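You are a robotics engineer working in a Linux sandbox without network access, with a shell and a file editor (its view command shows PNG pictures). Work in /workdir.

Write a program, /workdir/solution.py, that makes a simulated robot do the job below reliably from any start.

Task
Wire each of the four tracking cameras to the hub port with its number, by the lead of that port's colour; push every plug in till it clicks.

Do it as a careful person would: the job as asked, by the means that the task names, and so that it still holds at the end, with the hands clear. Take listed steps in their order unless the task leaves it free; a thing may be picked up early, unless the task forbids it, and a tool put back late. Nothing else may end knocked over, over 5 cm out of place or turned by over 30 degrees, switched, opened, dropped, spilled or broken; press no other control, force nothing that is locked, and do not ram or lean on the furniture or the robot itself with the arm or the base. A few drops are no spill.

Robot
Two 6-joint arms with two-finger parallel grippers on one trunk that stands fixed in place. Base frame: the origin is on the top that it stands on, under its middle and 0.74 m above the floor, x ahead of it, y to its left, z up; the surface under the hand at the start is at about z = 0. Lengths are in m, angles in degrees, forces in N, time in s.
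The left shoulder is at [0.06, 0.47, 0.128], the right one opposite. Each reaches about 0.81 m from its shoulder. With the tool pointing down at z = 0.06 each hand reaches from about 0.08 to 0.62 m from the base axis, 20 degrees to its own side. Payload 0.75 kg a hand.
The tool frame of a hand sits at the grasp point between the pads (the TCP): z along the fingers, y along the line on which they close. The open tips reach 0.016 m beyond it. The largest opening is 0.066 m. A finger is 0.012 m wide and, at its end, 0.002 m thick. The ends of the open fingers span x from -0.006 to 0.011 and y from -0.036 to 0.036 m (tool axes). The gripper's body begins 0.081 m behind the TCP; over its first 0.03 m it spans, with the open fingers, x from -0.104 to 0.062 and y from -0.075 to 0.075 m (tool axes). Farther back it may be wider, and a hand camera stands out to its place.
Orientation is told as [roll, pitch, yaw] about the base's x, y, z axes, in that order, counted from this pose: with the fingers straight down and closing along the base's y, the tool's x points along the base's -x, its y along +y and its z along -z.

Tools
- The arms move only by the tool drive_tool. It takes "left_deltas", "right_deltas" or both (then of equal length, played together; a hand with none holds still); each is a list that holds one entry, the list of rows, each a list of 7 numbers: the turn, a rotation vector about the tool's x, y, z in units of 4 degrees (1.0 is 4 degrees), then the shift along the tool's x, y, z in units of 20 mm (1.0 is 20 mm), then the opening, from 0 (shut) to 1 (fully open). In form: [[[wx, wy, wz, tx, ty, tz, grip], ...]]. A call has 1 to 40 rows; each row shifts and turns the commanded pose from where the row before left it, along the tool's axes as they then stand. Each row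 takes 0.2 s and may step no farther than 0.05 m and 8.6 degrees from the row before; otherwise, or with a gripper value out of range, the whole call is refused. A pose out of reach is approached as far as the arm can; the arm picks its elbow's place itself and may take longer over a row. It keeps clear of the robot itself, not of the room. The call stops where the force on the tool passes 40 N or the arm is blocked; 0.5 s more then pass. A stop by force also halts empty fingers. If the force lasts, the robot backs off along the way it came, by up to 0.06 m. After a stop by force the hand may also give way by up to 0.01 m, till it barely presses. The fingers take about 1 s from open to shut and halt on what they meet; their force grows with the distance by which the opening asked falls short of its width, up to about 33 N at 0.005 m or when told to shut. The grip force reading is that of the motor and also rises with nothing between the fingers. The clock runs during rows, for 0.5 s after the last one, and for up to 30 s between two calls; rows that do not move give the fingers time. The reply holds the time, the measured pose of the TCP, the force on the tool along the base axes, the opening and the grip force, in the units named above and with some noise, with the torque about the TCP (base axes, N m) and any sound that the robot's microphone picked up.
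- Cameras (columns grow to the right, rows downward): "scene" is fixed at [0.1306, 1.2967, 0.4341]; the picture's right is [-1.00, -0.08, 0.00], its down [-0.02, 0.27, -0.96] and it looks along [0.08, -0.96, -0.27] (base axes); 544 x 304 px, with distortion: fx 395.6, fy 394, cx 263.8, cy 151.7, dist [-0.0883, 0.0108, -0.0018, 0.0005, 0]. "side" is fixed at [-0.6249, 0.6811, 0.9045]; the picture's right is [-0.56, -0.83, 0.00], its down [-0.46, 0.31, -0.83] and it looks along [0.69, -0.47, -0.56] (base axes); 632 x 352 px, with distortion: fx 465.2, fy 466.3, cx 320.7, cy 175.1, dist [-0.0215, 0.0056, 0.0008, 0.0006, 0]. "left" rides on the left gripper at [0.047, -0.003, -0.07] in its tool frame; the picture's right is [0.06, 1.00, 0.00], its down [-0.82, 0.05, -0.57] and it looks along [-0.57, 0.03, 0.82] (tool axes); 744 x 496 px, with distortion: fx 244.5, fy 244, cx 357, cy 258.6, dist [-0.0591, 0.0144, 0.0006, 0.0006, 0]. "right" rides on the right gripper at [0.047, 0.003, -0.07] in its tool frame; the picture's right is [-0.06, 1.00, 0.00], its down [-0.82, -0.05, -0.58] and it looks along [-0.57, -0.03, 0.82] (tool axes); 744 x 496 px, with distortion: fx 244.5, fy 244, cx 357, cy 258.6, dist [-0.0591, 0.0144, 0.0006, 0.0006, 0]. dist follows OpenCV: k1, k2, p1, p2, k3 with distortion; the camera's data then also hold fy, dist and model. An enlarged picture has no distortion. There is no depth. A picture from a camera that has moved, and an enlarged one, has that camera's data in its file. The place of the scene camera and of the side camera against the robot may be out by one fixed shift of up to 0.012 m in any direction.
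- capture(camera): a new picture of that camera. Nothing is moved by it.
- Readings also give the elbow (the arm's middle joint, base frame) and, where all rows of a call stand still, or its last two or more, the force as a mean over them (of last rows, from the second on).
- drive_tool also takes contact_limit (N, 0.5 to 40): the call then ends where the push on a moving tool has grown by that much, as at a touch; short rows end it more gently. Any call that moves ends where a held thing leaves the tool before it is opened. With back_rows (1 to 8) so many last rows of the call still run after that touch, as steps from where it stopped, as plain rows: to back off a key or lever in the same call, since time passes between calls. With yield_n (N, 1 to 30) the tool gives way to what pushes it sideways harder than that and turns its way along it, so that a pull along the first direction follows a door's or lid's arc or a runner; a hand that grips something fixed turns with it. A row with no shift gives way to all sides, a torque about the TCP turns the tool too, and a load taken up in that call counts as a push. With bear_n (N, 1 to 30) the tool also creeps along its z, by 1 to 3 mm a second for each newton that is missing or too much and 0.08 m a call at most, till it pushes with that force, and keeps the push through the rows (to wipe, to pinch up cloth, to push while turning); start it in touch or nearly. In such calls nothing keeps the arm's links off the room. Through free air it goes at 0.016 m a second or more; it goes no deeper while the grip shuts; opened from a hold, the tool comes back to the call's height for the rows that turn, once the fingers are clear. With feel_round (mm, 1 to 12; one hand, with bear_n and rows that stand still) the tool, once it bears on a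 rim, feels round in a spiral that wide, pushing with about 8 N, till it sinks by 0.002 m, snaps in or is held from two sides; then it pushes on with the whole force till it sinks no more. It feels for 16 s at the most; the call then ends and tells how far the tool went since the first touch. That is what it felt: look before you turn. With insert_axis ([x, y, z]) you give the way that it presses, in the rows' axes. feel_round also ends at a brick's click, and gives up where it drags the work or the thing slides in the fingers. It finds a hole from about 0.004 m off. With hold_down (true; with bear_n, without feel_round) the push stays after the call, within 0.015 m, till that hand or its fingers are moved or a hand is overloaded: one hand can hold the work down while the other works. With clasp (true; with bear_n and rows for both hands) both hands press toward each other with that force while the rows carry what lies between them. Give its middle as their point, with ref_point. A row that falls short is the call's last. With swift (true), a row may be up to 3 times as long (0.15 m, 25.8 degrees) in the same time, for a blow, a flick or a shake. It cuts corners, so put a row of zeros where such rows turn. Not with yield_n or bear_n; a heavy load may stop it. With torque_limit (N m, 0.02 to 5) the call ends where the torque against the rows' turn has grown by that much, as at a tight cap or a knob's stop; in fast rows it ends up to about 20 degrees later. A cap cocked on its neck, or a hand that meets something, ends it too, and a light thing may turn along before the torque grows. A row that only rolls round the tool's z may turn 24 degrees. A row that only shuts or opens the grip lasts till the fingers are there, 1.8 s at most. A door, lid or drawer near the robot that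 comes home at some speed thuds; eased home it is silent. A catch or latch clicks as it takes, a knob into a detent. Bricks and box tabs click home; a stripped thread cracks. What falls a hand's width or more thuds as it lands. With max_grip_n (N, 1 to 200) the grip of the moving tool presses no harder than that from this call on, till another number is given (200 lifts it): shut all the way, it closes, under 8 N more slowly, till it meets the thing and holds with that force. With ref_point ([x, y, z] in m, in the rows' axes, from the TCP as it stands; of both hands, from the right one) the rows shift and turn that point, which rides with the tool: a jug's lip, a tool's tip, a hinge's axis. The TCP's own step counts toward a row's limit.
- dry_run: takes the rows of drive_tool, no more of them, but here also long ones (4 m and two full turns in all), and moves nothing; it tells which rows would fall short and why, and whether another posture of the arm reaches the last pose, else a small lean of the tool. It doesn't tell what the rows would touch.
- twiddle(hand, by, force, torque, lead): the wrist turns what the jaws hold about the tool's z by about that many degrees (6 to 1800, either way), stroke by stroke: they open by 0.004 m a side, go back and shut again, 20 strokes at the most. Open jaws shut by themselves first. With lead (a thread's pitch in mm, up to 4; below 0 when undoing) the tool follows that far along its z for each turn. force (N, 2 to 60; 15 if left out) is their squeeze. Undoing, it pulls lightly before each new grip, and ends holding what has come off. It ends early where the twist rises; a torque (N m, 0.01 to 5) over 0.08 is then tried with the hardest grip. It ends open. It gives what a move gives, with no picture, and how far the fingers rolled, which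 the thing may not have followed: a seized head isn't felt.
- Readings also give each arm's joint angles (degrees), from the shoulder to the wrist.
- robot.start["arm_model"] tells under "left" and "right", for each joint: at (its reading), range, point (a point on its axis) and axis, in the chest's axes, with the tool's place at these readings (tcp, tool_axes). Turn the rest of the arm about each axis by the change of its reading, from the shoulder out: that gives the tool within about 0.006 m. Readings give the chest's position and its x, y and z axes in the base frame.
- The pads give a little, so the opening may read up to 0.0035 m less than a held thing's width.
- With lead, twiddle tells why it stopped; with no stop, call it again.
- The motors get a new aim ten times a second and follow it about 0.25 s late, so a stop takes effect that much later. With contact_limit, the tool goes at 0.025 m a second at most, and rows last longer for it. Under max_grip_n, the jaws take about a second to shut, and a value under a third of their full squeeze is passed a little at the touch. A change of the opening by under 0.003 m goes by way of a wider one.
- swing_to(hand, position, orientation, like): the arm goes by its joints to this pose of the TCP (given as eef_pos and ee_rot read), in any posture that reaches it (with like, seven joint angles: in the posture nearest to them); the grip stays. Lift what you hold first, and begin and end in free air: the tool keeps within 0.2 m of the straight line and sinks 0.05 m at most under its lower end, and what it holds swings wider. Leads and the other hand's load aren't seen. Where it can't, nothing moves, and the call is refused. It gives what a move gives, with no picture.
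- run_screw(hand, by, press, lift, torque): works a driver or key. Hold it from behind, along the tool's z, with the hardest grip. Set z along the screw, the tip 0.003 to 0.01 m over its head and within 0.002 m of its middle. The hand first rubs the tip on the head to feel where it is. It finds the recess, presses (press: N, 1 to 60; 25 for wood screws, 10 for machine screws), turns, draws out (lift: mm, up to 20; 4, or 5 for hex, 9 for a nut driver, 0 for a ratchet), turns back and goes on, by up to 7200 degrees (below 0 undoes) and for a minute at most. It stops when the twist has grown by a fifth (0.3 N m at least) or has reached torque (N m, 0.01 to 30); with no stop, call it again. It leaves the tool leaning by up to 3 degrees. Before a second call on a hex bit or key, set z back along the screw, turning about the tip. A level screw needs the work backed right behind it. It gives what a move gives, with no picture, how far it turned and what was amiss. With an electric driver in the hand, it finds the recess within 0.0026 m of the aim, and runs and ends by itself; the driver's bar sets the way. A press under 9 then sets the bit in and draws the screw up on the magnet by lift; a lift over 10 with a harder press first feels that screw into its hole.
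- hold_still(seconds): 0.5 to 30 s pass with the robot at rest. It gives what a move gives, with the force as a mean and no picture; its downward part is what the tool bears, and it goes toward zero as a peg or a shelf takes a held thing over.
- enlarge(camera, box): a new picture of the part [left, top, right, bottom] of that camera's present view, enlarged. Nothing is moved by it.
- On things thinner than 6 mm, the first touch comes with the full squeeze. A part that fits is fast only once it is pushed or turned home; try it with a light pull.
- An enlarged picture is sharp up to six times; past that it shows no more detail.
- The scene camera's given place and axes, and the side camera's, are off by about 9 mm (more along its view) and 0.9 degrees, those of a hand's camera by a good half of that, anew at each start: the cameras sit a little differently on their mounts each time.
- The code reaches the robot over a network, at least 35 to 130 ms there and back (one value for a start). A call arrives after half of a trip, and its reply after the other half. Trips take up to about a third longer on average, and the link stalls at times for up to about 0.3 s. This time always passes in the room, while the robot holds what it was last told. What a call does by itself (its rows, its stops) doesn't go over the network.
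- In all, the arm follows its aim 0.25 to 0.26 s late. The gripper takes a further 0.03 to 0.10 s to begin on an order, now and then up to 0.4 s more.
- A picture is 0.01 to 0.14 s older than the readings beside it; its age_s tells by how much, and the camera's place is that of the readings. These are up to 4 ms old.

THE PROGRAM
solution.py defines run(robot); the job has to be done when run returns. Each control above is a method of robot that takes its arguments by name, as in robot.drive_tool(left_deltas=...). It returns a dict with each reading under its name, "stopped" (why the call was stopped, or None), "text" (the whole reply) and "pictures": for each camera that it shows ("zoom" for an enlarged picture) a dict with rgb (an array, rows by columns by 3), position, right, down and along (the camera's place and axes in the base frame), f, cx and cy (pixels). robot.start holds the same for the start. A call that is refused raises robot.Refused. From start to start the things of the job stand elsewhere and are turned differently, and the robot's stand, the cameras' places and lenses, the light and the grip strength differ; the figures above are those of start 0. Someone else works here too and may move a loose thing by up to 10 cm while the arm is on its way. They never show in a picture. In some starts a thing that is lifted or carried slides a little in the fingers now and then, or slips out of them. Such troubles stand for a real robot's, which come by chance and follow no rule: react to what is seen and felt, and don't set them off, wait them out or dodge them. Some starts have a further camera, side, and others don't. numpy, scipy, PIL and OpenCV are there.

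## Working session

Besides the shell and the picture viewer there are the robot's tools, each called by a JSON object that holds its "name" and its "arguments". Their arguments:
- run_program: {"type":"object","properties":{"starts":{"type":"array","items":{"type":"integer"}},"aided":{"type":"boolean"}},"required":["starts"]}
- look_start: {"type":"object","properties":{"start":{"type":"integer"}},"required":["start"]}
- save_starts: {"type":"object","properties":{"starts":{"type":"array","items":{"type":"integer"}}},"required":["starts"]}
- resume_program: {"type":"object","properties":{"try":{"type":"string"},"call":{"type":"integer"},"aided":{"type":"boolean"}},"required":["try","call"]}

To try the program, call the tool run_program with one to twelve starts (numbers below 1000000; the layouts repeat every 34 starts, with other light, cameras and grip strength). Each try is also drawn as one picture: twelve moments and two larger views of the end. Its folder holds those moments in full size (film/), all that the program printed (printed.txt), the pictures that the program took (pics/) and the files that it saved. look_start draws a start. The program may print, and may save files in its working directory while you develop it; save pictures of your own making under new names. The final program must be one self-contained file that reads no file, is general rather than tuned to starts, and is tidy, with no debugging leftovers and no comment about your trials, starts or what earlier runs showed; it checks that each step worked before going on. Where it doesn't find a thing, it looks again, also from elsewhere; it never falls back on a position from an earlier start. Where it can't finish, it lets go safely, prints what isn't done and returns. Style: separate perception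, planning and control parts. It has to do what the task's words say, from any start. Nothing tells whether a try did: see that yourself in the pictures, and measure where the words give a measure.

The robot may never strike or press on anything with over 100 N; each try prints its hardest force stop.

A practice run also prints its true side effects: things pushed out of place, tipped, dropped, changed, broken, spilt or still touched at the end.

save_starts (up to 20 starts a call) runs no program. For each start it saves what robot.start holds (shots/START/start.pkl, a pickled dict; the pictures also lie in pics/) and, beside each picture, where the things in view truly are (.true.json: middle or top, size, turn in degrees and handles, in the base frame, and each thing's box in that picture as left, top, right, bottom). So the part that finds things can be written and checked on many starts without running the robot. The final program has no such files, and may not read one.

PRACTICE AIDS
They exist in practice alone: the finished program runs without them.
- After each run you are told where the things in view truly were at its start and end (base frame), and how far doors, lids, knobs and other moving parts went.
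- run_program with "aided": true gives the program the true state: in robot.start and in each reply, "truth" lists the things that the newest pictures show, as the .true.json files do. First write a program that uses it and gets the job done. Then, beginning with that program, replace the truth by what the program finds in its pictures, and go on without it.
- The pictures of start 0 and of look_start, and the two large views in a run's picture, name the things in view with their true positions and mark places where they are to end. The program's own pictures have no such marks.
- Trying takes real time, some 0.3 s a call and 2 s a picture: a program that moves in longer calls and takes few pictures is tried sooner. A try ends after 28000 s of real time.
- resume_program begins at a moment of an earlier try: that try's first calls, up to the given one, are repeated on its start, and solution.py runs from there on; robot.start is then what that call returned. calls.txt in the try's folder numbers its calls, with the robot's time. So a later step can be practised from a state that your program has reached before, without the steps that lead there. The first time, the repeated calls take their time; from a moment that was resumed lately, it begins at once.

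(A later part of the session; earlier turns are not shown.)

```bash
cd /workdir && cat src/m_skills.py
```

```text
# ------------------------------------------------------------------------ looking for things

def look_down(hand, room, x, y):
    """A picture from above of the table round a place, or of as near it as the hand gets."""
    place = np.array([x, y, 0.22])
    out = (place - hand.arm.shoulder)[:2]
    if np.linalg.norm(out) < 0.2:
        yaw = np.degrees(np.arctan2(out[1], out[0]))
    else:
        yaw = 0.5 * np.degrees(np.arctan2(out[1], x + 0.2))
    ahead, past = rot("z", yaw)[:, 0], -0.04
    while room.body_distance(place + past * ahead) < 0.2:
        past += 0.01
    pitch = max(np.degrees(np.arctan2(0.05 - past, 0.29)) - 5, -22)
    hand.travel(pose(place + past * ahead, tool_turn(yaw, pitch)))
    return hand.look()


def map_round(view, place, half_size):
    """The table round a lying plug's place."""
    return TableMap(view, pose(place - BODY[2] / 2 * UP), (half_size, half_size))


def loose_plugs(table, rail, colours):
    """The plugs that lie on a map, without those that are plugged in.

    A find at the rail counts for less, as a camera's housing may pass for a plug.
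    """
    plugs, eye = [], table.view.eye
    for colour in colours:
        taken = [seated(s.rough)[:3, 3] - eye for s in rail.of(colour) if s.filled]
        for score, place in table.plugs(colour):
            sight = unit(place[:3, 3] - eye)
            gap = rail.gap(place[:3, 3])
            if (gap > (-0.025 if score > 0.82 else 0.02)
                    and all(np.linalg.norm(np.cross(sight, way)) > 0.035 for way in taken)):
                plugs.append(Plug(colour, place, score - 0.15 * (gap < 0.02)))
    return plugs


def hidden_plugs(table, room, colours):
    """Where leads on a map run up to an arm's foot, which may hide their plugs."""
    plugs = []
    for colour in colours:
        places = table.lead(colour)
        places = places[room.foot_distance(places) < 0.135]
        if len(places) > 20:
            nearest = places[np.argmin(room.foot_distance(places))]
            plugs.append(Plug(colour, pose((*nearest[:2], BODY[2] / 2)), 0.3, hidden=True))
    return plugs


def sight_plug(view, rail, plug, radius):
    """Bring a plug up to date from a close picture; False if that doesn't show it."""
    finds = loose_plugs(map_round(view, plug.pose[:3, 3], radius), rail, [plug.colour])
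    for find in sorted(finds, key=lambda find: 2 * distance(find.pose, plug.pose) - find.score):
        fitted, seen = measure_lying(view, plug.colour, find.pose, on_side(plug.pose))
        if seen > 0.4 and fitted[2, 3] > -0.016:
            plug.pose, plug.score = fitted, 1 + seen
            plug.covers = leads_across(view, plug.colour, fitted, 0.022)
            plug.crowded = lead_beside(view, plug.colour, fitted)
            return True
    return False


def sight_piece(view, colour, piece):
    """The piece of cable that a close picture shows nearest to where one was seen, or None."""
    table = TableMap(view, shifted(piece, -CABLE / 2 * UP), (0.045, 0.045))
    found = min(table.pieces(colour), key=lambda other: distance(other, piece), default=None)
    if found is not None and found[:3, 0] @ piece[:3, 0] < 0:
        found = found @ pose(turn=rot("z", 180))
    return found


def seen_empty(view, colour, place, slack):
    """The pose of an empty socket that a picture shows within `slack` of a pose, or None."""
    faces = [place @ pose((x, 0, 0)) for x in np.arange(-slack, slack + 0.001, 0.01)]
    finds = find_sockets(view, faces, slack + 0.03, slack + 0.02, [colour])
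    return finds[0][1] if finds else None


def sight_socket(hand, socket, pitch):
    """Measure a socket from where the hand will line a plug up with it; False if it isn't seen."""
    hand.grip = 1.0
    for gap, lift in ((0.04, 0.025), (0.08, 0.045)):
        hand.travel(shifted(Grasp(0, pitch).tool(seated(socket.rough, gap)), lift * UP))
        found = seen_empty(hand.look(), socket.colour, socket.rough, 0.03)
        if found is not None:
            fitted, seen = fit_socket(hand.look(found[:3, 3], 250), socket.colour, found,
                                      [0.01] * 3 + [5] * 3)
            socket.close[hand.name] = fitted if seen.mean() > 0.6 else found
            return True
    return False


# ------------------------------------------------------------------------ taking and putting down

def descend(hand, grasp, place, past, shallow=False):
    """Bring the open fingers down round a plug or a cable; False if they don't get there.

    They go `past` the grasp, unless they touch something before.
    """
    for lift in (0.018, 0.009):
        goal = grasp.tool(place, lift, shallow)
        free = hand.move(goal, step=0.01, rest=0)
        if free and np.linalg.norm((hand.tool - goal)[:2, 3]) > 0.003:
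            free = hand.move(grasp.tool(place, lift - 0.002, shallow), rest=0)
        if not free:
            return False
    if distance(hand.tool, goal) > 0.009:
        return False
    hand.lower(grasp.tool(place, -past, shallow))
    return True


def close_in(hand, rail, plug, grasp):
    """Bring the open fingers round a plug from the hover; False if that fails."""
    first = plug.pose
    for _ in range(2):
        hand.move(grasp.tool(plug.pose, 0.028))
        before = plug.pose
        if (not sight_plug(hand.look(plug.pose[:3, 3], 420), rail, plug, 0.045)
                or distance(first, plug.pose) > 0.03 or on_side(first) != on_side(plug.pose)):
            break
        if distance(before, plug.pose) < 0.012:
            return descend(hand, grasp, plug.pose, 0.005 if grasp.endwise else 0.002, plug.crowded)
    return False


def grip_plug(hand, plug, grasp):
    """Shut the fingers and lift; False if they don't hold the plug."""
    hand.set_opening(0)
    narrow = not grasp.endwise and hand.opening < grasp.width - PAD_GIVE
    if narrow and hand.opening > BODY[2] - 0.003:
        plug.pose = pose(plug.pose[:3, 3], rot("z", heading(plug.pose)) @ rot("x", 90))
    if narrow or not -0.005 < hand.opening - grasp.width < 0.0015:
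        hand.set_opening(grasp.opening)
    hand.back_away(0.04)
    return hand.holds()


def lift_alone(hand, plug, grasp):
    """Check that no other lead has come up with a plug; if one has, put both back."""
    taken_at = grasp.tool(plug.pose, 0, plug.crowded)
    plug.covers = leads_across(hand.look(), plug.colour,
                               hand.tool @ inverse(taken_at) @ plug.pose, 0.01)
    if plug.covers:
        set_down(hand, taken_at)
    return not plug.covers


def set_down(hand, tool):
    """Lower what the hand holds from above a pose until it rests, and let go."""
    for lift in (0.02, 0.012):
        hand.move(shifted(tool, lift * UP), step=0.02, rest=0)
    hand.lower(shifted(tool, -0.002 * UP))
    hand.set_opening(hand.opening + 0.013)
    hand.back_away()


def grip_cable(hand, grasp, piece):
    """Shut the fingers on a piece of cable from just above it; False, and clear, if that fails."""
    for past in (0.006, 0.01):
        if not descend(hand, grasp, piece, past):
            break
        if grasp.roll:
            # Fingers that lean sideways get nearer the table once they are almost shut.
            hand.set_opening(CABLE + 0.005)
            hand.lower(shifted(hand.tool, -0.005 * UP))
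        hand.set_opening(0)
        if 0.001 < hand.opening < CABLE + 0.003:
            return True
        hand.set_opening(grasp.opening)
    hand.back_away()
    return False


def catch_lead(hand, colour, piece, grasp):
    """Take hold of a lead by a piece of its cable; False if that fails."""
    hand.grip = grasp.opening / FULL_OPENING
    for lift in (HOVER, 0.028):
        hand.travel(grasp.tool(piece, lift))
        piece = sight_piece(hand.look(), colour, piece)
        if piece is None:
            return False
    return grip_cable(hand, grasp, piece)


def draw_lead(hand, step):
    """Draw the lead that the hand holds along by a step and let go; returns the step made."""
    start = hand.tool
    hand.move(shifted(start, 0.02 * UP), shifted(start, step + 0.02 * UP), step=0.015)
    made = (hand.tool - start)[:3, 3] * (1, 1, 0)
    set_down(hand, pose(start[:3, 3] + made + 0.004 * UP, hand.tool[:3, :3]))
    return made


def take_offered(hand, colour, plan, plug):
    """Take a plug from the other hand, near the given pose; False if that fails."""
    hand.grip = plan.grasp.opening / FULL_OPENING
    if not (hand.sweep(plan.take(plug, 1.6 * HOVER)) and hand.move(plan.take(plug, HOVER))):
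        return False
    for slack, width, lift in ((0.036, 480, 0.035), (0.018, 320, 0.02), (0.009, 300, 0.02)):
        plug = measure_offered(hand.look(plug[:3, 3], width), colour, plug, slack)
        if (plug is None or not hand.arm.reaches(plan.take(plug))
                or not hand.move(plan.take(plug, lift), step=0.015)):
            return False
    for lift in (0.012, 0.006, 0.002, 0):
        hand.move(plan.take(plug, lift), step=0.01, rest=0)
    hand.set_opening(0)
    return -PAD_GIVE < hand.opening - BODY[1] < 0.003


def hand_over(giver, taker, colour, plan):
    """Pass a plug that the giver has just lifted; False, with the plug put back, if that fails."""
    lifted = giver.tool
    giver.move(shifted(lifted, 0.04 * UP), step=0.025)
    passed = (giver.sweep(plan.meeting @ plan.hold) and giver.move(plan.meeting @ plan.hold)
              and giver.holds()
              and take_offered(taker, colour, plan, giver.tool @ inverse(plan.hold)))
    leaving = giver if passed else taker
    leaving.set_opening(RELEASE)
    leaving.move(leaving.tool @ pose((0, 0, -0.07)), step=0.02, rest=0)
    leaving.park()
    if passed:
        taker.sweep(taker.arm.drawn_in(pose(taker.tool[:3, 3], tool_turn(0, plan.grasp.pitch))))
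    else:
        giver.sweep(lifted)
    return passed


# ------------------------------------------------------------------------ plugging in


class Entry:
    """The way of a held plug into its socket.

    The readings turn what the camera sees by some degrees. So the plug is lined up with the socket
    as that is seen, but moved level and square to the rail.
    """

    # Where the nose aims on each try, left of and above the socket's middle.
    AIMS = ((0, 0.0005), (0, 0.0015), (0, -0.0005), (0, 0.001))

    def __init__(self, hand, socket, held):
        self.hand, self.colour = hand, socket.colour
        self.held = self.meant_hold = held
        self.seen = socket.close[hand.name]
        self.mouth = self.seen[:3, 3]
        self.level = socket.rough[:3, :3]
        self.way = self.level[:, 0]

    def nose(self):
        return apply(self.hand.tool @ self.held, (NOSE, 0, 0))

    def offset(self):
        """How far the nose is in, left of and above the socket's middle."""
        return (self.nose() - self.mouth) @ self.level

    def tool(self, gap, aim=(0, 0)):
        """The tool's pose that puts the nose `gap` before the socket."""
        nose = pose(self.mouth + self.level @ (-gap, *aim), self.seen[:3, :3])
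        return nose @ inverse(self.held @ pose((NOSE, 0, 0)))

    def look_from(self, gap, drop=0.0):
        self.hand.move(self.tool(gap, (0, -drop)), step=0.01)
        return self.hand.look(apply(self.hand.tool @ self.held, (0.012, 0, 0)), 300)

    def sight_mouth(self, view):
        tool = self.hand.tool
        socket = measure_socket(view, self.colour, self.seen,
                                hidden_by_hand(view, tool, tool @ self.held))
        if socket is not None:
            self.seen = pose(socket[:3, 3], self.seen[:3, :3])
            self.mouth = self.nose() - self.level @ apply(inverse(self.seen), self.nose())

    def stand_off_drop(self):
        """How far below the socket the plug has to be for their outlines not to touch."""
        sight = BODY / 2 - apply(inverse(self.meant_hold), self.hand.mount[:3, 3])
        passing = BODY[2] / 2 + sight[2] / sight[0] * (TIP[0] + STAND_OFF)
        return np.clip(passing + FRAME_OUTER[1] / 2 + 0.009, 0, 0.016)

    def sight_hold(self):
        """Measure how the plug is held; False if the pictures don't show that."""
        drop, known = self.stand_off_drop(), False
        for _ in range(3):
            view = self.look_from(STAND_OFF, drop)
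            plug = measure_held(view, self.colour, self.hand.tool @ self.meant_hold)
            known = plug is not None
            if known:
                self.held = inverse(self.hand.tool) @ plug
            self.sight_mouth(view)
            if known and self.offset()[2] < 0.005 - drop:
                break
        return known

    def well_held(self):
        """Whether the plug is held firmly, and goes home before the fingers meet the socket."""
        ahead = apply(inverse(self.held), gripper_points(self.hand.opening))
        return ((inverse(self.meant_hold) @ self.held)[0, 3] < 0.007
                and ahead[ahead[:, 2] < 0.08, 0].max() < BODY[0] / 2 - 0.002
                and self.hand.arm.spare_reach(self.tool(-TIP[0])) > -0.012)

    def line_up(self):
        """Come from the stand-off to near the socket; False if the plug is badly held."""
        if not (self.hand.holds() and self.sight_hold() and self.well_held()):
            return False
        for gap in (0.032, 0.016):
            self.sight_mouth(self.look_from(gap))
        return self.hand.holds()

    def enter(self, aim):
        """Ease the nose into the socket's middle; False if it meets the rim instead."""
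        for gap in (0.011, 0.008, 0.006, 0.005, 0.004, 0.0035):
            self.hand.move(self.tool(gap, aim), step=0.01, rest=0)
            if gap < 0.007 and np.linalg.norm(self.offset()[1:] - aim) < 0.0009:
                break
        for depth in (-0.002, 0.001, 0.004, 0.007):
            self.hand.move(self.tool(-depth, aim), step=0.004, rest=0)
        return self.offset()[0] > 0.0025

    def push_home(self):
        """Push the plug in until it clicks; False if it doesn't."""
        clicks = self.hand.clicks
        for force in (16, 22):
            self.hand.bear(self.way, force, 2, feel_round=3)
            depth, left, _ = self.offset()
            if self.hand.clicks > clicks or not 0.5 < depth / TIP[0] < 1.3 or abs(left) > 0.006:
                break
        return self.hand.clicks > clicks

    def home_grip(self):
        """The tool's pose for holding the plug by its middle once it is home."""
        return self.tool(-TIP[0]) @ self.held @ inverse(self.meant_hold)

    def withdraw(self):
        for gap in (0.004, 0.012, 0.025, STAND_OFF):
            self.hand.move(self.tool(gap), step=0.008, rest=0)


def plug_in(hand, rail, socket, grasp):
    """Carry a held plug to its socket and push it home; if that fails, it stays in the hand."""
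    entry = Entry(hand, socket, inverse(Grasp(0, grasp.pitch).tool(np.eye(4))))
    if not hand.carry(entry.tool(STAND_OFF, (0, -entry.stand_off_drop())), rail):
        return False
    for aim in Entry.AIMS:
        if not entry.line_up():
            break
        if entry.enter(aim) and entry.push_home():
            socket.pushed_by, socket.pushed_at = hand.name, entry.home_grip()
            socket.close[hand.name] = entry.seen
            hand.set_opening(RELEASE)
            hand.back_away()
            return seen_empty(hand.look(), socket.colour, entry.seen, 0.01) is None
        entry.withdraw()
    return False


def sight_seat(hand, socket):
    """How far a plug stands out of its socket, seen from above; None if that isn't seen."""
    yaw, pitch, _ = tool_angles(socket.pushed_at)
    seen = socket.close[hand.name]
    hand.grip = 1.0
    hand.travel(pose(socket.pushed_at[:3, 3] + (-0.008, 0, 0.06), tool_turn(yaw, pitch - 13)))
    return measure_seat(hand.look(seen[:3, 3], 200), socket.colour, seen)


def push_again(hand, socket):
    """Take hold of a plug in its socket and push it once more; False if none is there."""
    way = socket.rough[:3, 0]
    tool = shifted(socket.pushed_at, -0.003 * way)
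    away = unit(UP - tool[:3, 2])
    hand.grip = RELEASE / FULL_OPENING
    hand.travel(shifted(tool, 0.05 * away))
    for lift in (0.025, 0.012, 0.005, 0):
        hand.move(shifted(tool, lift * away), step=0.01, rest=0)
    hand.set_opening(0)
    there = hand.holds()
    if hand.opening > BODY[1] - 0.003:
        hand.bear(way, min(16 + 3 * socket.pushes, 22), 2, feel_round=2)
    hand.set_opening(RELEASE)
    hand.back_away()
    return there
```

```bash
cd /workdir && cat src/h_plan.py
```

```text
# ------------------------------------------------------------------------ grasps

HOVER = 0.07            # height over a grasp from which the plug is first looked at
STAND_OFF = 0.055       # from a plug's nose to its socket, where lining up begins
CARRY_GAP = 0.11        # least distance from the rail at which a plug is carried or put down
LEAD_SPAN = 0.56        # how far apart a lead's plugs may be without a pull
RELEASE = BODY[1] + 0.013       # an opening that leaves room round a plug
ENTRY_PITCHES = (25, 31, 19, 37)
STEEPEST_PITCH = 42     # beyond it the hand's camera comes too near the table


class Grasp:
    """A way to hold a lying plug: by its sides (yaw 0 or 180) or end to end (yaw 90 or -90).

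    End to end, the fingertips rest on the metal tip and the boot and pinch the top of the body.
    That needs no room beside the plug, and a change of pitch to `release_pitch` rolls it over.
    A piece of cable is held as a plug is by its sides, with another `width`.
    """

    def __init__(self, yaw, pitch, roll=0.0, release_pitch=None, width=BODY[1]):
        self.yaw, self.pitch, self.roll = yaw, pitch, roll
        self.release_pitch = pitch if release_pitch is None else release_pitch
        self.endwise = abs(yaw) == 90
        self.width = BODY[0] if self.endwise else width
        self.opening = self.width + (0.011 if self.endwise else 0.013)
        self.cost = abs(pitch - 25) / 25 + abs(roll) / 20 + 1.5 * self.endwise

    def tool(self, plug, lift=0.0, shallow=False):
        """The tool's pose at the grasp, or `lift` before it; it leans with a tilted plug."""
        yaw, pitch, roll = heading(plug) + self.yaw, self.pitch, self.roll
        if not self.endwise:
            tilts = np.degrees(np.arcsin(plug[2, :2])) * (1 if self.yaw == 0 else -1)
            raised, rolled = np.where(np.abs(tilts) > (8, 12), tilts, 0)
            pitch = np.clip(pitch + raised, min(pitch, 0), STEEPEST_PITCH)
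            roll = np.clip(roll + rolled, -25, 25)
        turn = tool_turn(yaw, pitch, roll)
        tips = np.array([(x, side * (self.opening / 2 + 0.002), 0.0165)
                         for x in (-0.003, 0.008) for side in (-1, 1)])
        middle = (0.003, 0, 0.0165) if self.endwise else (-0.0005, 0, 0.0135)
        depth = -0.004 if self.endwise else 0.002 if shallow and not roll else 0.006
        down = tool_turn(yaw, 0, roll)[:, 2]
        sink = (np.min((tips - middle) @ turn[2]) + depth) / -down[2]
        way_in = tool_turn(yaw, pitch / 3, roll)[:, 2]
        return pose(plug[:3, 3] - turn @ middle + sink * down - lift * way_in, turn)

    def released(self):
        return Grasp(self.yaw, self.release_pitch)


def resting_height(plug):
    """The height at which a plug is put down: flat on the table, wherever it was taken."""
    return min(plug[2, 3], BODY[2] / 2)


def seated(socket, gap=-TIP[0]):
    """The pose of a plug whose nose is `gap` short of a socket; all the way in by default."""
    return socket @ pose((-gap - NOSE, 0, 0))


class FrontGrasp(Grasp):
    """A way to hold a plug that lies on its side by its body's front, leaving the rest free."""

    def __init__(self, yaw, pitch):
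        super().__init__(yaw, pitch, width=BODY[2])

    def tool(self, plug, lift=0.0, shallow=False):
        front = plug @ pose((0.0115, 0, 0), rot("x", -90 * np.sign(plug[2, 1])))
        return super().tool(front, lift, shallow)


class Handover:
    """A way to set upright a plug that its lead's twist keeps on its side.

    One arm lifts it and leans over; the other takes it by its sides in the air, at `meeting`.
    `side` is the side of the upright plug that the giver is on: 1 for the left, -1 for the right.
    """

    def __init__(self, giver, lift, taker, grasp, side, meeting):
        self.giver, self.lift, self.taker, self.grasp = giver, lift, taker, grasp
        self.meeting = meeting
        lying = pose(turn=rot("x", 90 * side))
        self.hold = inverse(lying) @ lift.tool(lying)

    def take(self, plug, lift=0.0):
        return shifted(plug, -0.001 * plug[:3, 0]) @ self.grasp.tool(np.eye(4), lift)


class Planner:
    """Chooses hands, grasps and places to put plugs down."""

    def __init__(self, rail, arms, clear_of_body):
        """`clear_of_body(arm, tools)` asks the robot whether it can go through these poses."""
        self.rail, self.arms, self.room = rail, arms, Room(rail, arms)
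        self.clear_of_body = clear_of_body
        self.entries = {}

    def entering(self, socket, pitches):
        """Those arms and pitches that get a plug into a socket, each with its spare reach."""
        options = []
        for arm, pitch in itertools.product(self.arms, pitches):
            tools = [Grasp(0, pitch).tool(seated(socket.rough, gap))
                     for gap in (-0.02, STAND_OFF + 0.01)]
            if arm.reaches(*tools):
                options.append((arm.spare_reach(tools[0]), arm, pitch))
        return options

    def entry_options(self, socket):
        """The arms and pitches that push a plug into a socket without stretching needlessly."""
        if socket not in self.entries:
            options = (self.entering(socket, ENTRY_PITCHES)
                       or self.entering(socket, [STEEPEST_PITCH]))
            enough = min(0.035, max((spare for spare, _, _ in options), default=0) - 0.008)
            self.entries[socket] = [option[1:] for option in options if option[0] >= enough]
        return self.entries[socket]

    def clearance(self, arm, grasp, plug):
        return min(self.room.clearance(arm.name, grasp.tool(plug, lift), grasp.opening)
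                   for lift in (0, 0.03))

    def feasible(self, arm, grasp, plug, spare=0.0, room=0.014):
        """Whether an arm can make a grasp, with so much reach and room to spare."""
        tool = grasp.tool(plug)
        return (arm.spare_reach(tool) >= spare and self.clearance(arm, grasp, plug) >= room
                and arm.reaches(tool, arm.drawn_in(grasp.tool(plug, HOVER))))

    def allowed(self, arm, grasp, plug, margin=0.008):
        """Whether the robot, which keeps clear of its own body, lets an arm make a grasp."""
        if self.room.body_distance(plug[:3, 3]) > Room.ELBOW_ROOM:
            return True
        nearer = shifted(plug, margin * self.room.toward_body(plug[:3, 3]))
        return self.clear_of_body(arm, [grasp.tool(nearer, lift) for lift in (HOVER, 0.03, -0.005)])

    def direct(self, plug, socket, spare=0.0):
        """The arm and grasp that take a plug straight to its socket, or None."""
        if on_side(plug):
            return None
        options = [(arm, Grasp(0, pitch, roll)) for arm, pitch in self.entry_options(socket)
                   for roll in ((0,) if spare else (0, 9, -9, 17, -17))]
        for arm, grasp in sorted(options, key=lambda option: option[1].cost):
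            tool = grasp.tool(plug)
            if (arm.spare_reach(tool) >= spare and abs(arm.angles(tool)[0]) < 150
                    and self.feasible(arm, grasp, plug, spare, 0.014 + spare / 2)
                    and self.allowed(arm, grasp, plug)):
                return arm, grasp
        return None

    def shift(self, plug, socket, other_end):
        """The arm, grasp and place that bring a plug to where it can be taken directly, or None."""
        if on_side(plug):
            grasps = [Grasp(yaw, pitch, release_pitch=release) for yaw in (90, -90)
                      for pitch, release in ((-15, 42), (40, -17))]
        else:
            grasps = [Grasp(yaw, pitch, roll) for yaw in (0, 180) for pitch in (25, 10, 38, -10)
                      for roll in (0, 15, -15)]
            grasps += [Grasp(yaw, pitch) for yaw in (90, -90) for pitch in (28, 36, 15)]

        def cost(option):
            short = (0.004 if option[1].endwise else 0.016) - self.clearance(*option, plug)
            return option[1].cost + (4 + 300 * short if short > 0 else 0)

        options = [(arm, grasp) for arm in self.arms for grasp in grasps
                   if self.feasible(arm, grasp, plug, room=-0.015 if grasp.endwise else 0.004)]
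        options = (option for option in sorted(options, key=cost) if self.allowed(*option, plug))
        for arm, grasp in itertools.islice(options, 6):
            spot = self.spot(arm, grasp, plug, socket, other_end)
            if spot is not None:
                return arm, grasp, spot
        return None

    def handover(self, plug, socket, other_end):
        """A hand-over that ends with the plug in a hand that reaches its socket, or None."""
        if not on_side(plug):
            return None
        plans = []
        for taker, giver in itertools.permutations(self.arms):
            grasps = [Grasp(0, pitch) for arm, pitch in self.entry_options(socket) if arm is taker]
            lifts = (FrontGrasp(*angles) for angles in ((180, 28), (180, 15), (0, -22)) if grasps)
            lift = next((lift for lift in lifts if self.feasible(giver, lift, plug)
                         and self.allowed(giver, lift, plug)), None)
            if lift is not None:
                plans += [Handover(giver, lift, taker, grasps[0], side,
                                   pose((x, y, 0.11), rot("ZX", (yaw, side * roll))))
                          for x, y, yaw, side, roll in itertools.product(
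                              (0.2, 0.26, 0.32), (-0.12, -0.04, 0.04, 0.12), range(-150, 181, 30),
                              (1, -1), (30, 45, 60))]

        def cost(plan):
            turn = (plan.giver.angles(plan.meeting @ plan.hold)
                    - plan.giver.angles(plan.lift.tool(plug)))[0]
            pull = 0 if other_end is None else np.linalg.norm(plan.meeting[:3, 3] - other_end)
            return (abs(turn) / 120 + abs(heading(plug) + turn) / 120
                    + 5 * distance(plan.meeting, plug) + 50 * max(pull - LEAD_SPAN + 0.06, 0))

        return next(filter(self.can_meet, sorted(plans, key=cost)), None)

    def can_meet(self, plan):
        """Whether both arms reach a meeting with ease and without crossing."""
        poses = [(plan.giver, plan.meeting @ plan.hold), (plan.taker, plan.take(plan.meeting)),
                 (plan.taker, plan.take(plan.meeting, 1.6 * HOVER))]
        wrists = {arm.name: apply(tool, arm.wrist) for arm, tool in poses}
        if (wrists["left"][1] < wrists["right"][1] + 0.04
                or self.room.body_distance(np.array([*wrists.values()])).min() < 0.16
                or any(arm.spare_reach(tool) < 0.03 for arm, tool in poses)):
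            return False
        return (all(arm.at_ease(tool) for arm, tool in poses)
                and all(self.room.clearance(arm.name, tool, RELEASE) > 0.025
                        for arm, tool in poses))

    def pull(self, plug, pieces, clutter, missed):
        """The arm, grasp, piece of cable and step that draw a plug into the open, or None.

        `missed` holds the pieces that were tried in vain before.
        """
        steps = np.array([length * rot("z", yaw)[:, 0] for yaw in range(0, 360, 15)
                          for length in np.arange(0.07, 0.2, 0.02)])
        ends = plug[:3, 3] + steps
        gain = (np.minimum(self.room.openness(ends), 0.01) - 0.1 * np.linalg.norm(steps, axis=1)
                - 0.04 * crowding(ends, np.full(len(ends), heading(plug)), clutter))
        grasps = [Grasp(yaw, pitch, roll, width=CABLE) for roll in (0, 15, -15)
                  for pitch in (10, -10, 25) for yaw in (0, 180)]
        options = []
        for rank, piece in enumerate(pieces):
            if distance(piece, plug) > 0.04:
                crowded, = crowding(piece[None, :3, 3], [heading(piece)], clutter)
                cost = (0.006 * rank + 0.15 * crowded
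                        + 0.1 * sum(distance(piece, other) < 0.035 for other in missed))
                options += [(cost + 0.005 * abs(grasp.roll), piece, grasp) for grasp in grasps]
        for _, piece, grasp in sorted(options, key=lambda option: option[0]):
            merit = gain + np.minimum(self.room.openness(piece[:3, 3] + steps), 0)
            drawing = unit(steps) @ unit((piece - plug)[:3, 3]) > 0.4
            for arm in self.arms:
                if (self.feasible(arm, grasp, piece, room=0.025)
                        and self.allowed(arm, grasp, piece, 0.015)):
                    for step in steps[drawing][np.argsort(-merit[drawing])]:
                        if self.feasible(arm, grasp, shifted(piece, step)):
                            return arm, grasp, piece, step
        return None

    def spot(self, arm, grasp, plug, socket, other_end, around=None, clutter=()):
        """The best place to put down a plug taken from `plug`; near `around`, if that is given.

        A stiff lead swings its plug back. So one that has been put down before is now put
        elsewhere, and turned farther toward the rail.
        """
        if around is None:
            x, y, yaw = np.meshgrid(np.arange(0.12, 0.45, 0.02), np.arange(-0.5, 0.5, 0.02),
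                                    heading(plug) * np.array([1, 0.67, 0.33, 0]))
        else:
            steps = np.arange(-0.048, 0.0481, 0.008)
            x, y, yaw = np.meshgrid(around[0, 3] + steps, around[1, 3] + steps, heading(around))
        places = np.c_[x.ravel(), y.ravel(), np.full(x.size, resting_height(plug))]
        yaw = yaw.ravel()
        way = np.linalg.norm(places - (plug if around is None else around)[:3, 3], axis=1)
        cost = way + 0.0005 * np.abs(yaw - heading(plug)) + 0.2 * crowding(places, yaw, clutter)
        if around is None:
            cost += 2 * on_side(plug) * np.abs(places[:, 1])
            for earlier in socket.spots:
                cost += 0.001 * np.abs(yaw) + np.maximum(
                    0.08 - np.linalg.norm(places - earlier[:3, 3], axis=1), 0)
        if other_end is not None:
            cost += 5 * np.maximum(np.linalg.norm(places - other_end, axis=1) - LEAD_SPAN + 0.04, 0)
        free = (self.room.openness(places) > 0) & ((way > 0.05) | (around is not None))
        taken_at, release = arm.angles(grasp.tool(plug))[0], grasp.released()
        for i in np.flatnonzero(free)[np.argsort(cost[free])]:
            spot = pose(places[i], rot("z", yaw[i]))
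            tool = release.tool(spot)
            if (arm.spare_reach(tool) > 0.01 and abs(arm.angles(tool)[0] - taken_at) < 135
                    and self.direct(spot, socket, 0.035 if around is None else 0.02)
                    and self.feasible(arm, release, spot)):
                return spot
        return None

    def next_task(self, plugs, most_tries):
        """The socket to fill next, its plug and where that lead's other end is; or None.

        What is begun is finished. Plugs near the rail go first, while no plug that is in hangs over
        them, and a plug waits for a lead across it that is yet to be moved. A lead is stiff, so of
        its two ends the one goes first whose move shoves the other one less.
        """
        tasks = []
        for colour in COLOURS:
            sockets = self.rail.of(colour)
            empty = [s for s in sockets if not s.filled]
            loose = sorted((p for p in plugs if p.colour == colour), key=lambda p: -p.score)
            loose = sorted(loose[:len(empty)], key=lambda p: p.pose[1, 3])
            if len(loose) == 1:
                empty = [min(empty, key=lambda s: distance(s.rough, loose[0].pose))]
            for socket, plug in zip(empty, loose):
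                ends = ([p.pose for p in loose if p is not plug]
                        + [s.rough for s in sockets if s.filled])
                shove = (distance(ends[0], plug.pose) - distance(ends[0], socket.rough)
                         if len(loose) == 2 else 0)
                place = plug.pose[:3, 3]
                waits = (plug.hidden
                         or any(not s.filled for c in plug.covers for s in self.rail.of(c))
                         or any(self.rail.gap(p.pose[:3, 3]) < min(0.09, self.rail.gap(place))
                                and abs((p.pose - socket.rough)[1, 3]) < 0.08 for p in plugs))
                cost = (min(self.rail.gap(place), self.room.body_distance(place) - 0.06, 0.15)
                        + 0.25 * max(shove, 0) + 0.3 * waits
                        - 0.15 * (socket.tries > 0) + 0.05 * max(socket.tries - 4, 0))
                if socket.tries < most_tries:
                    tasks.append((cost, socket, plug, ends[0][:3, 3] if ends else None))
        return min(tasks, key=lambda task: task[0])[1:] if tasks else None


def crowding(places, yaws, clutter):
    """How much other leads would be in the way of a plug at each place, from 0 to 1."""
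    if not len(clutter):
        return np.zeros(len(places))
    off = (clutter[None, ::2] - places[:, None])[..., :2]
    cos, sin = np.cos(np.radians(yaws))[:, None], np.sin(np.radians(yaws))[:, None]
    along, across = cos * off[..., 0] + sin * off[..., 1], cos * off[..., 1] - sin * off[..., 0]
    nearest = np.hypot(np.maximum(np.abs(along) - 0.02, 0), across).min(axis=1)
    return np.clip((0.03 - nearest) / 0.02, 0, 1)
```

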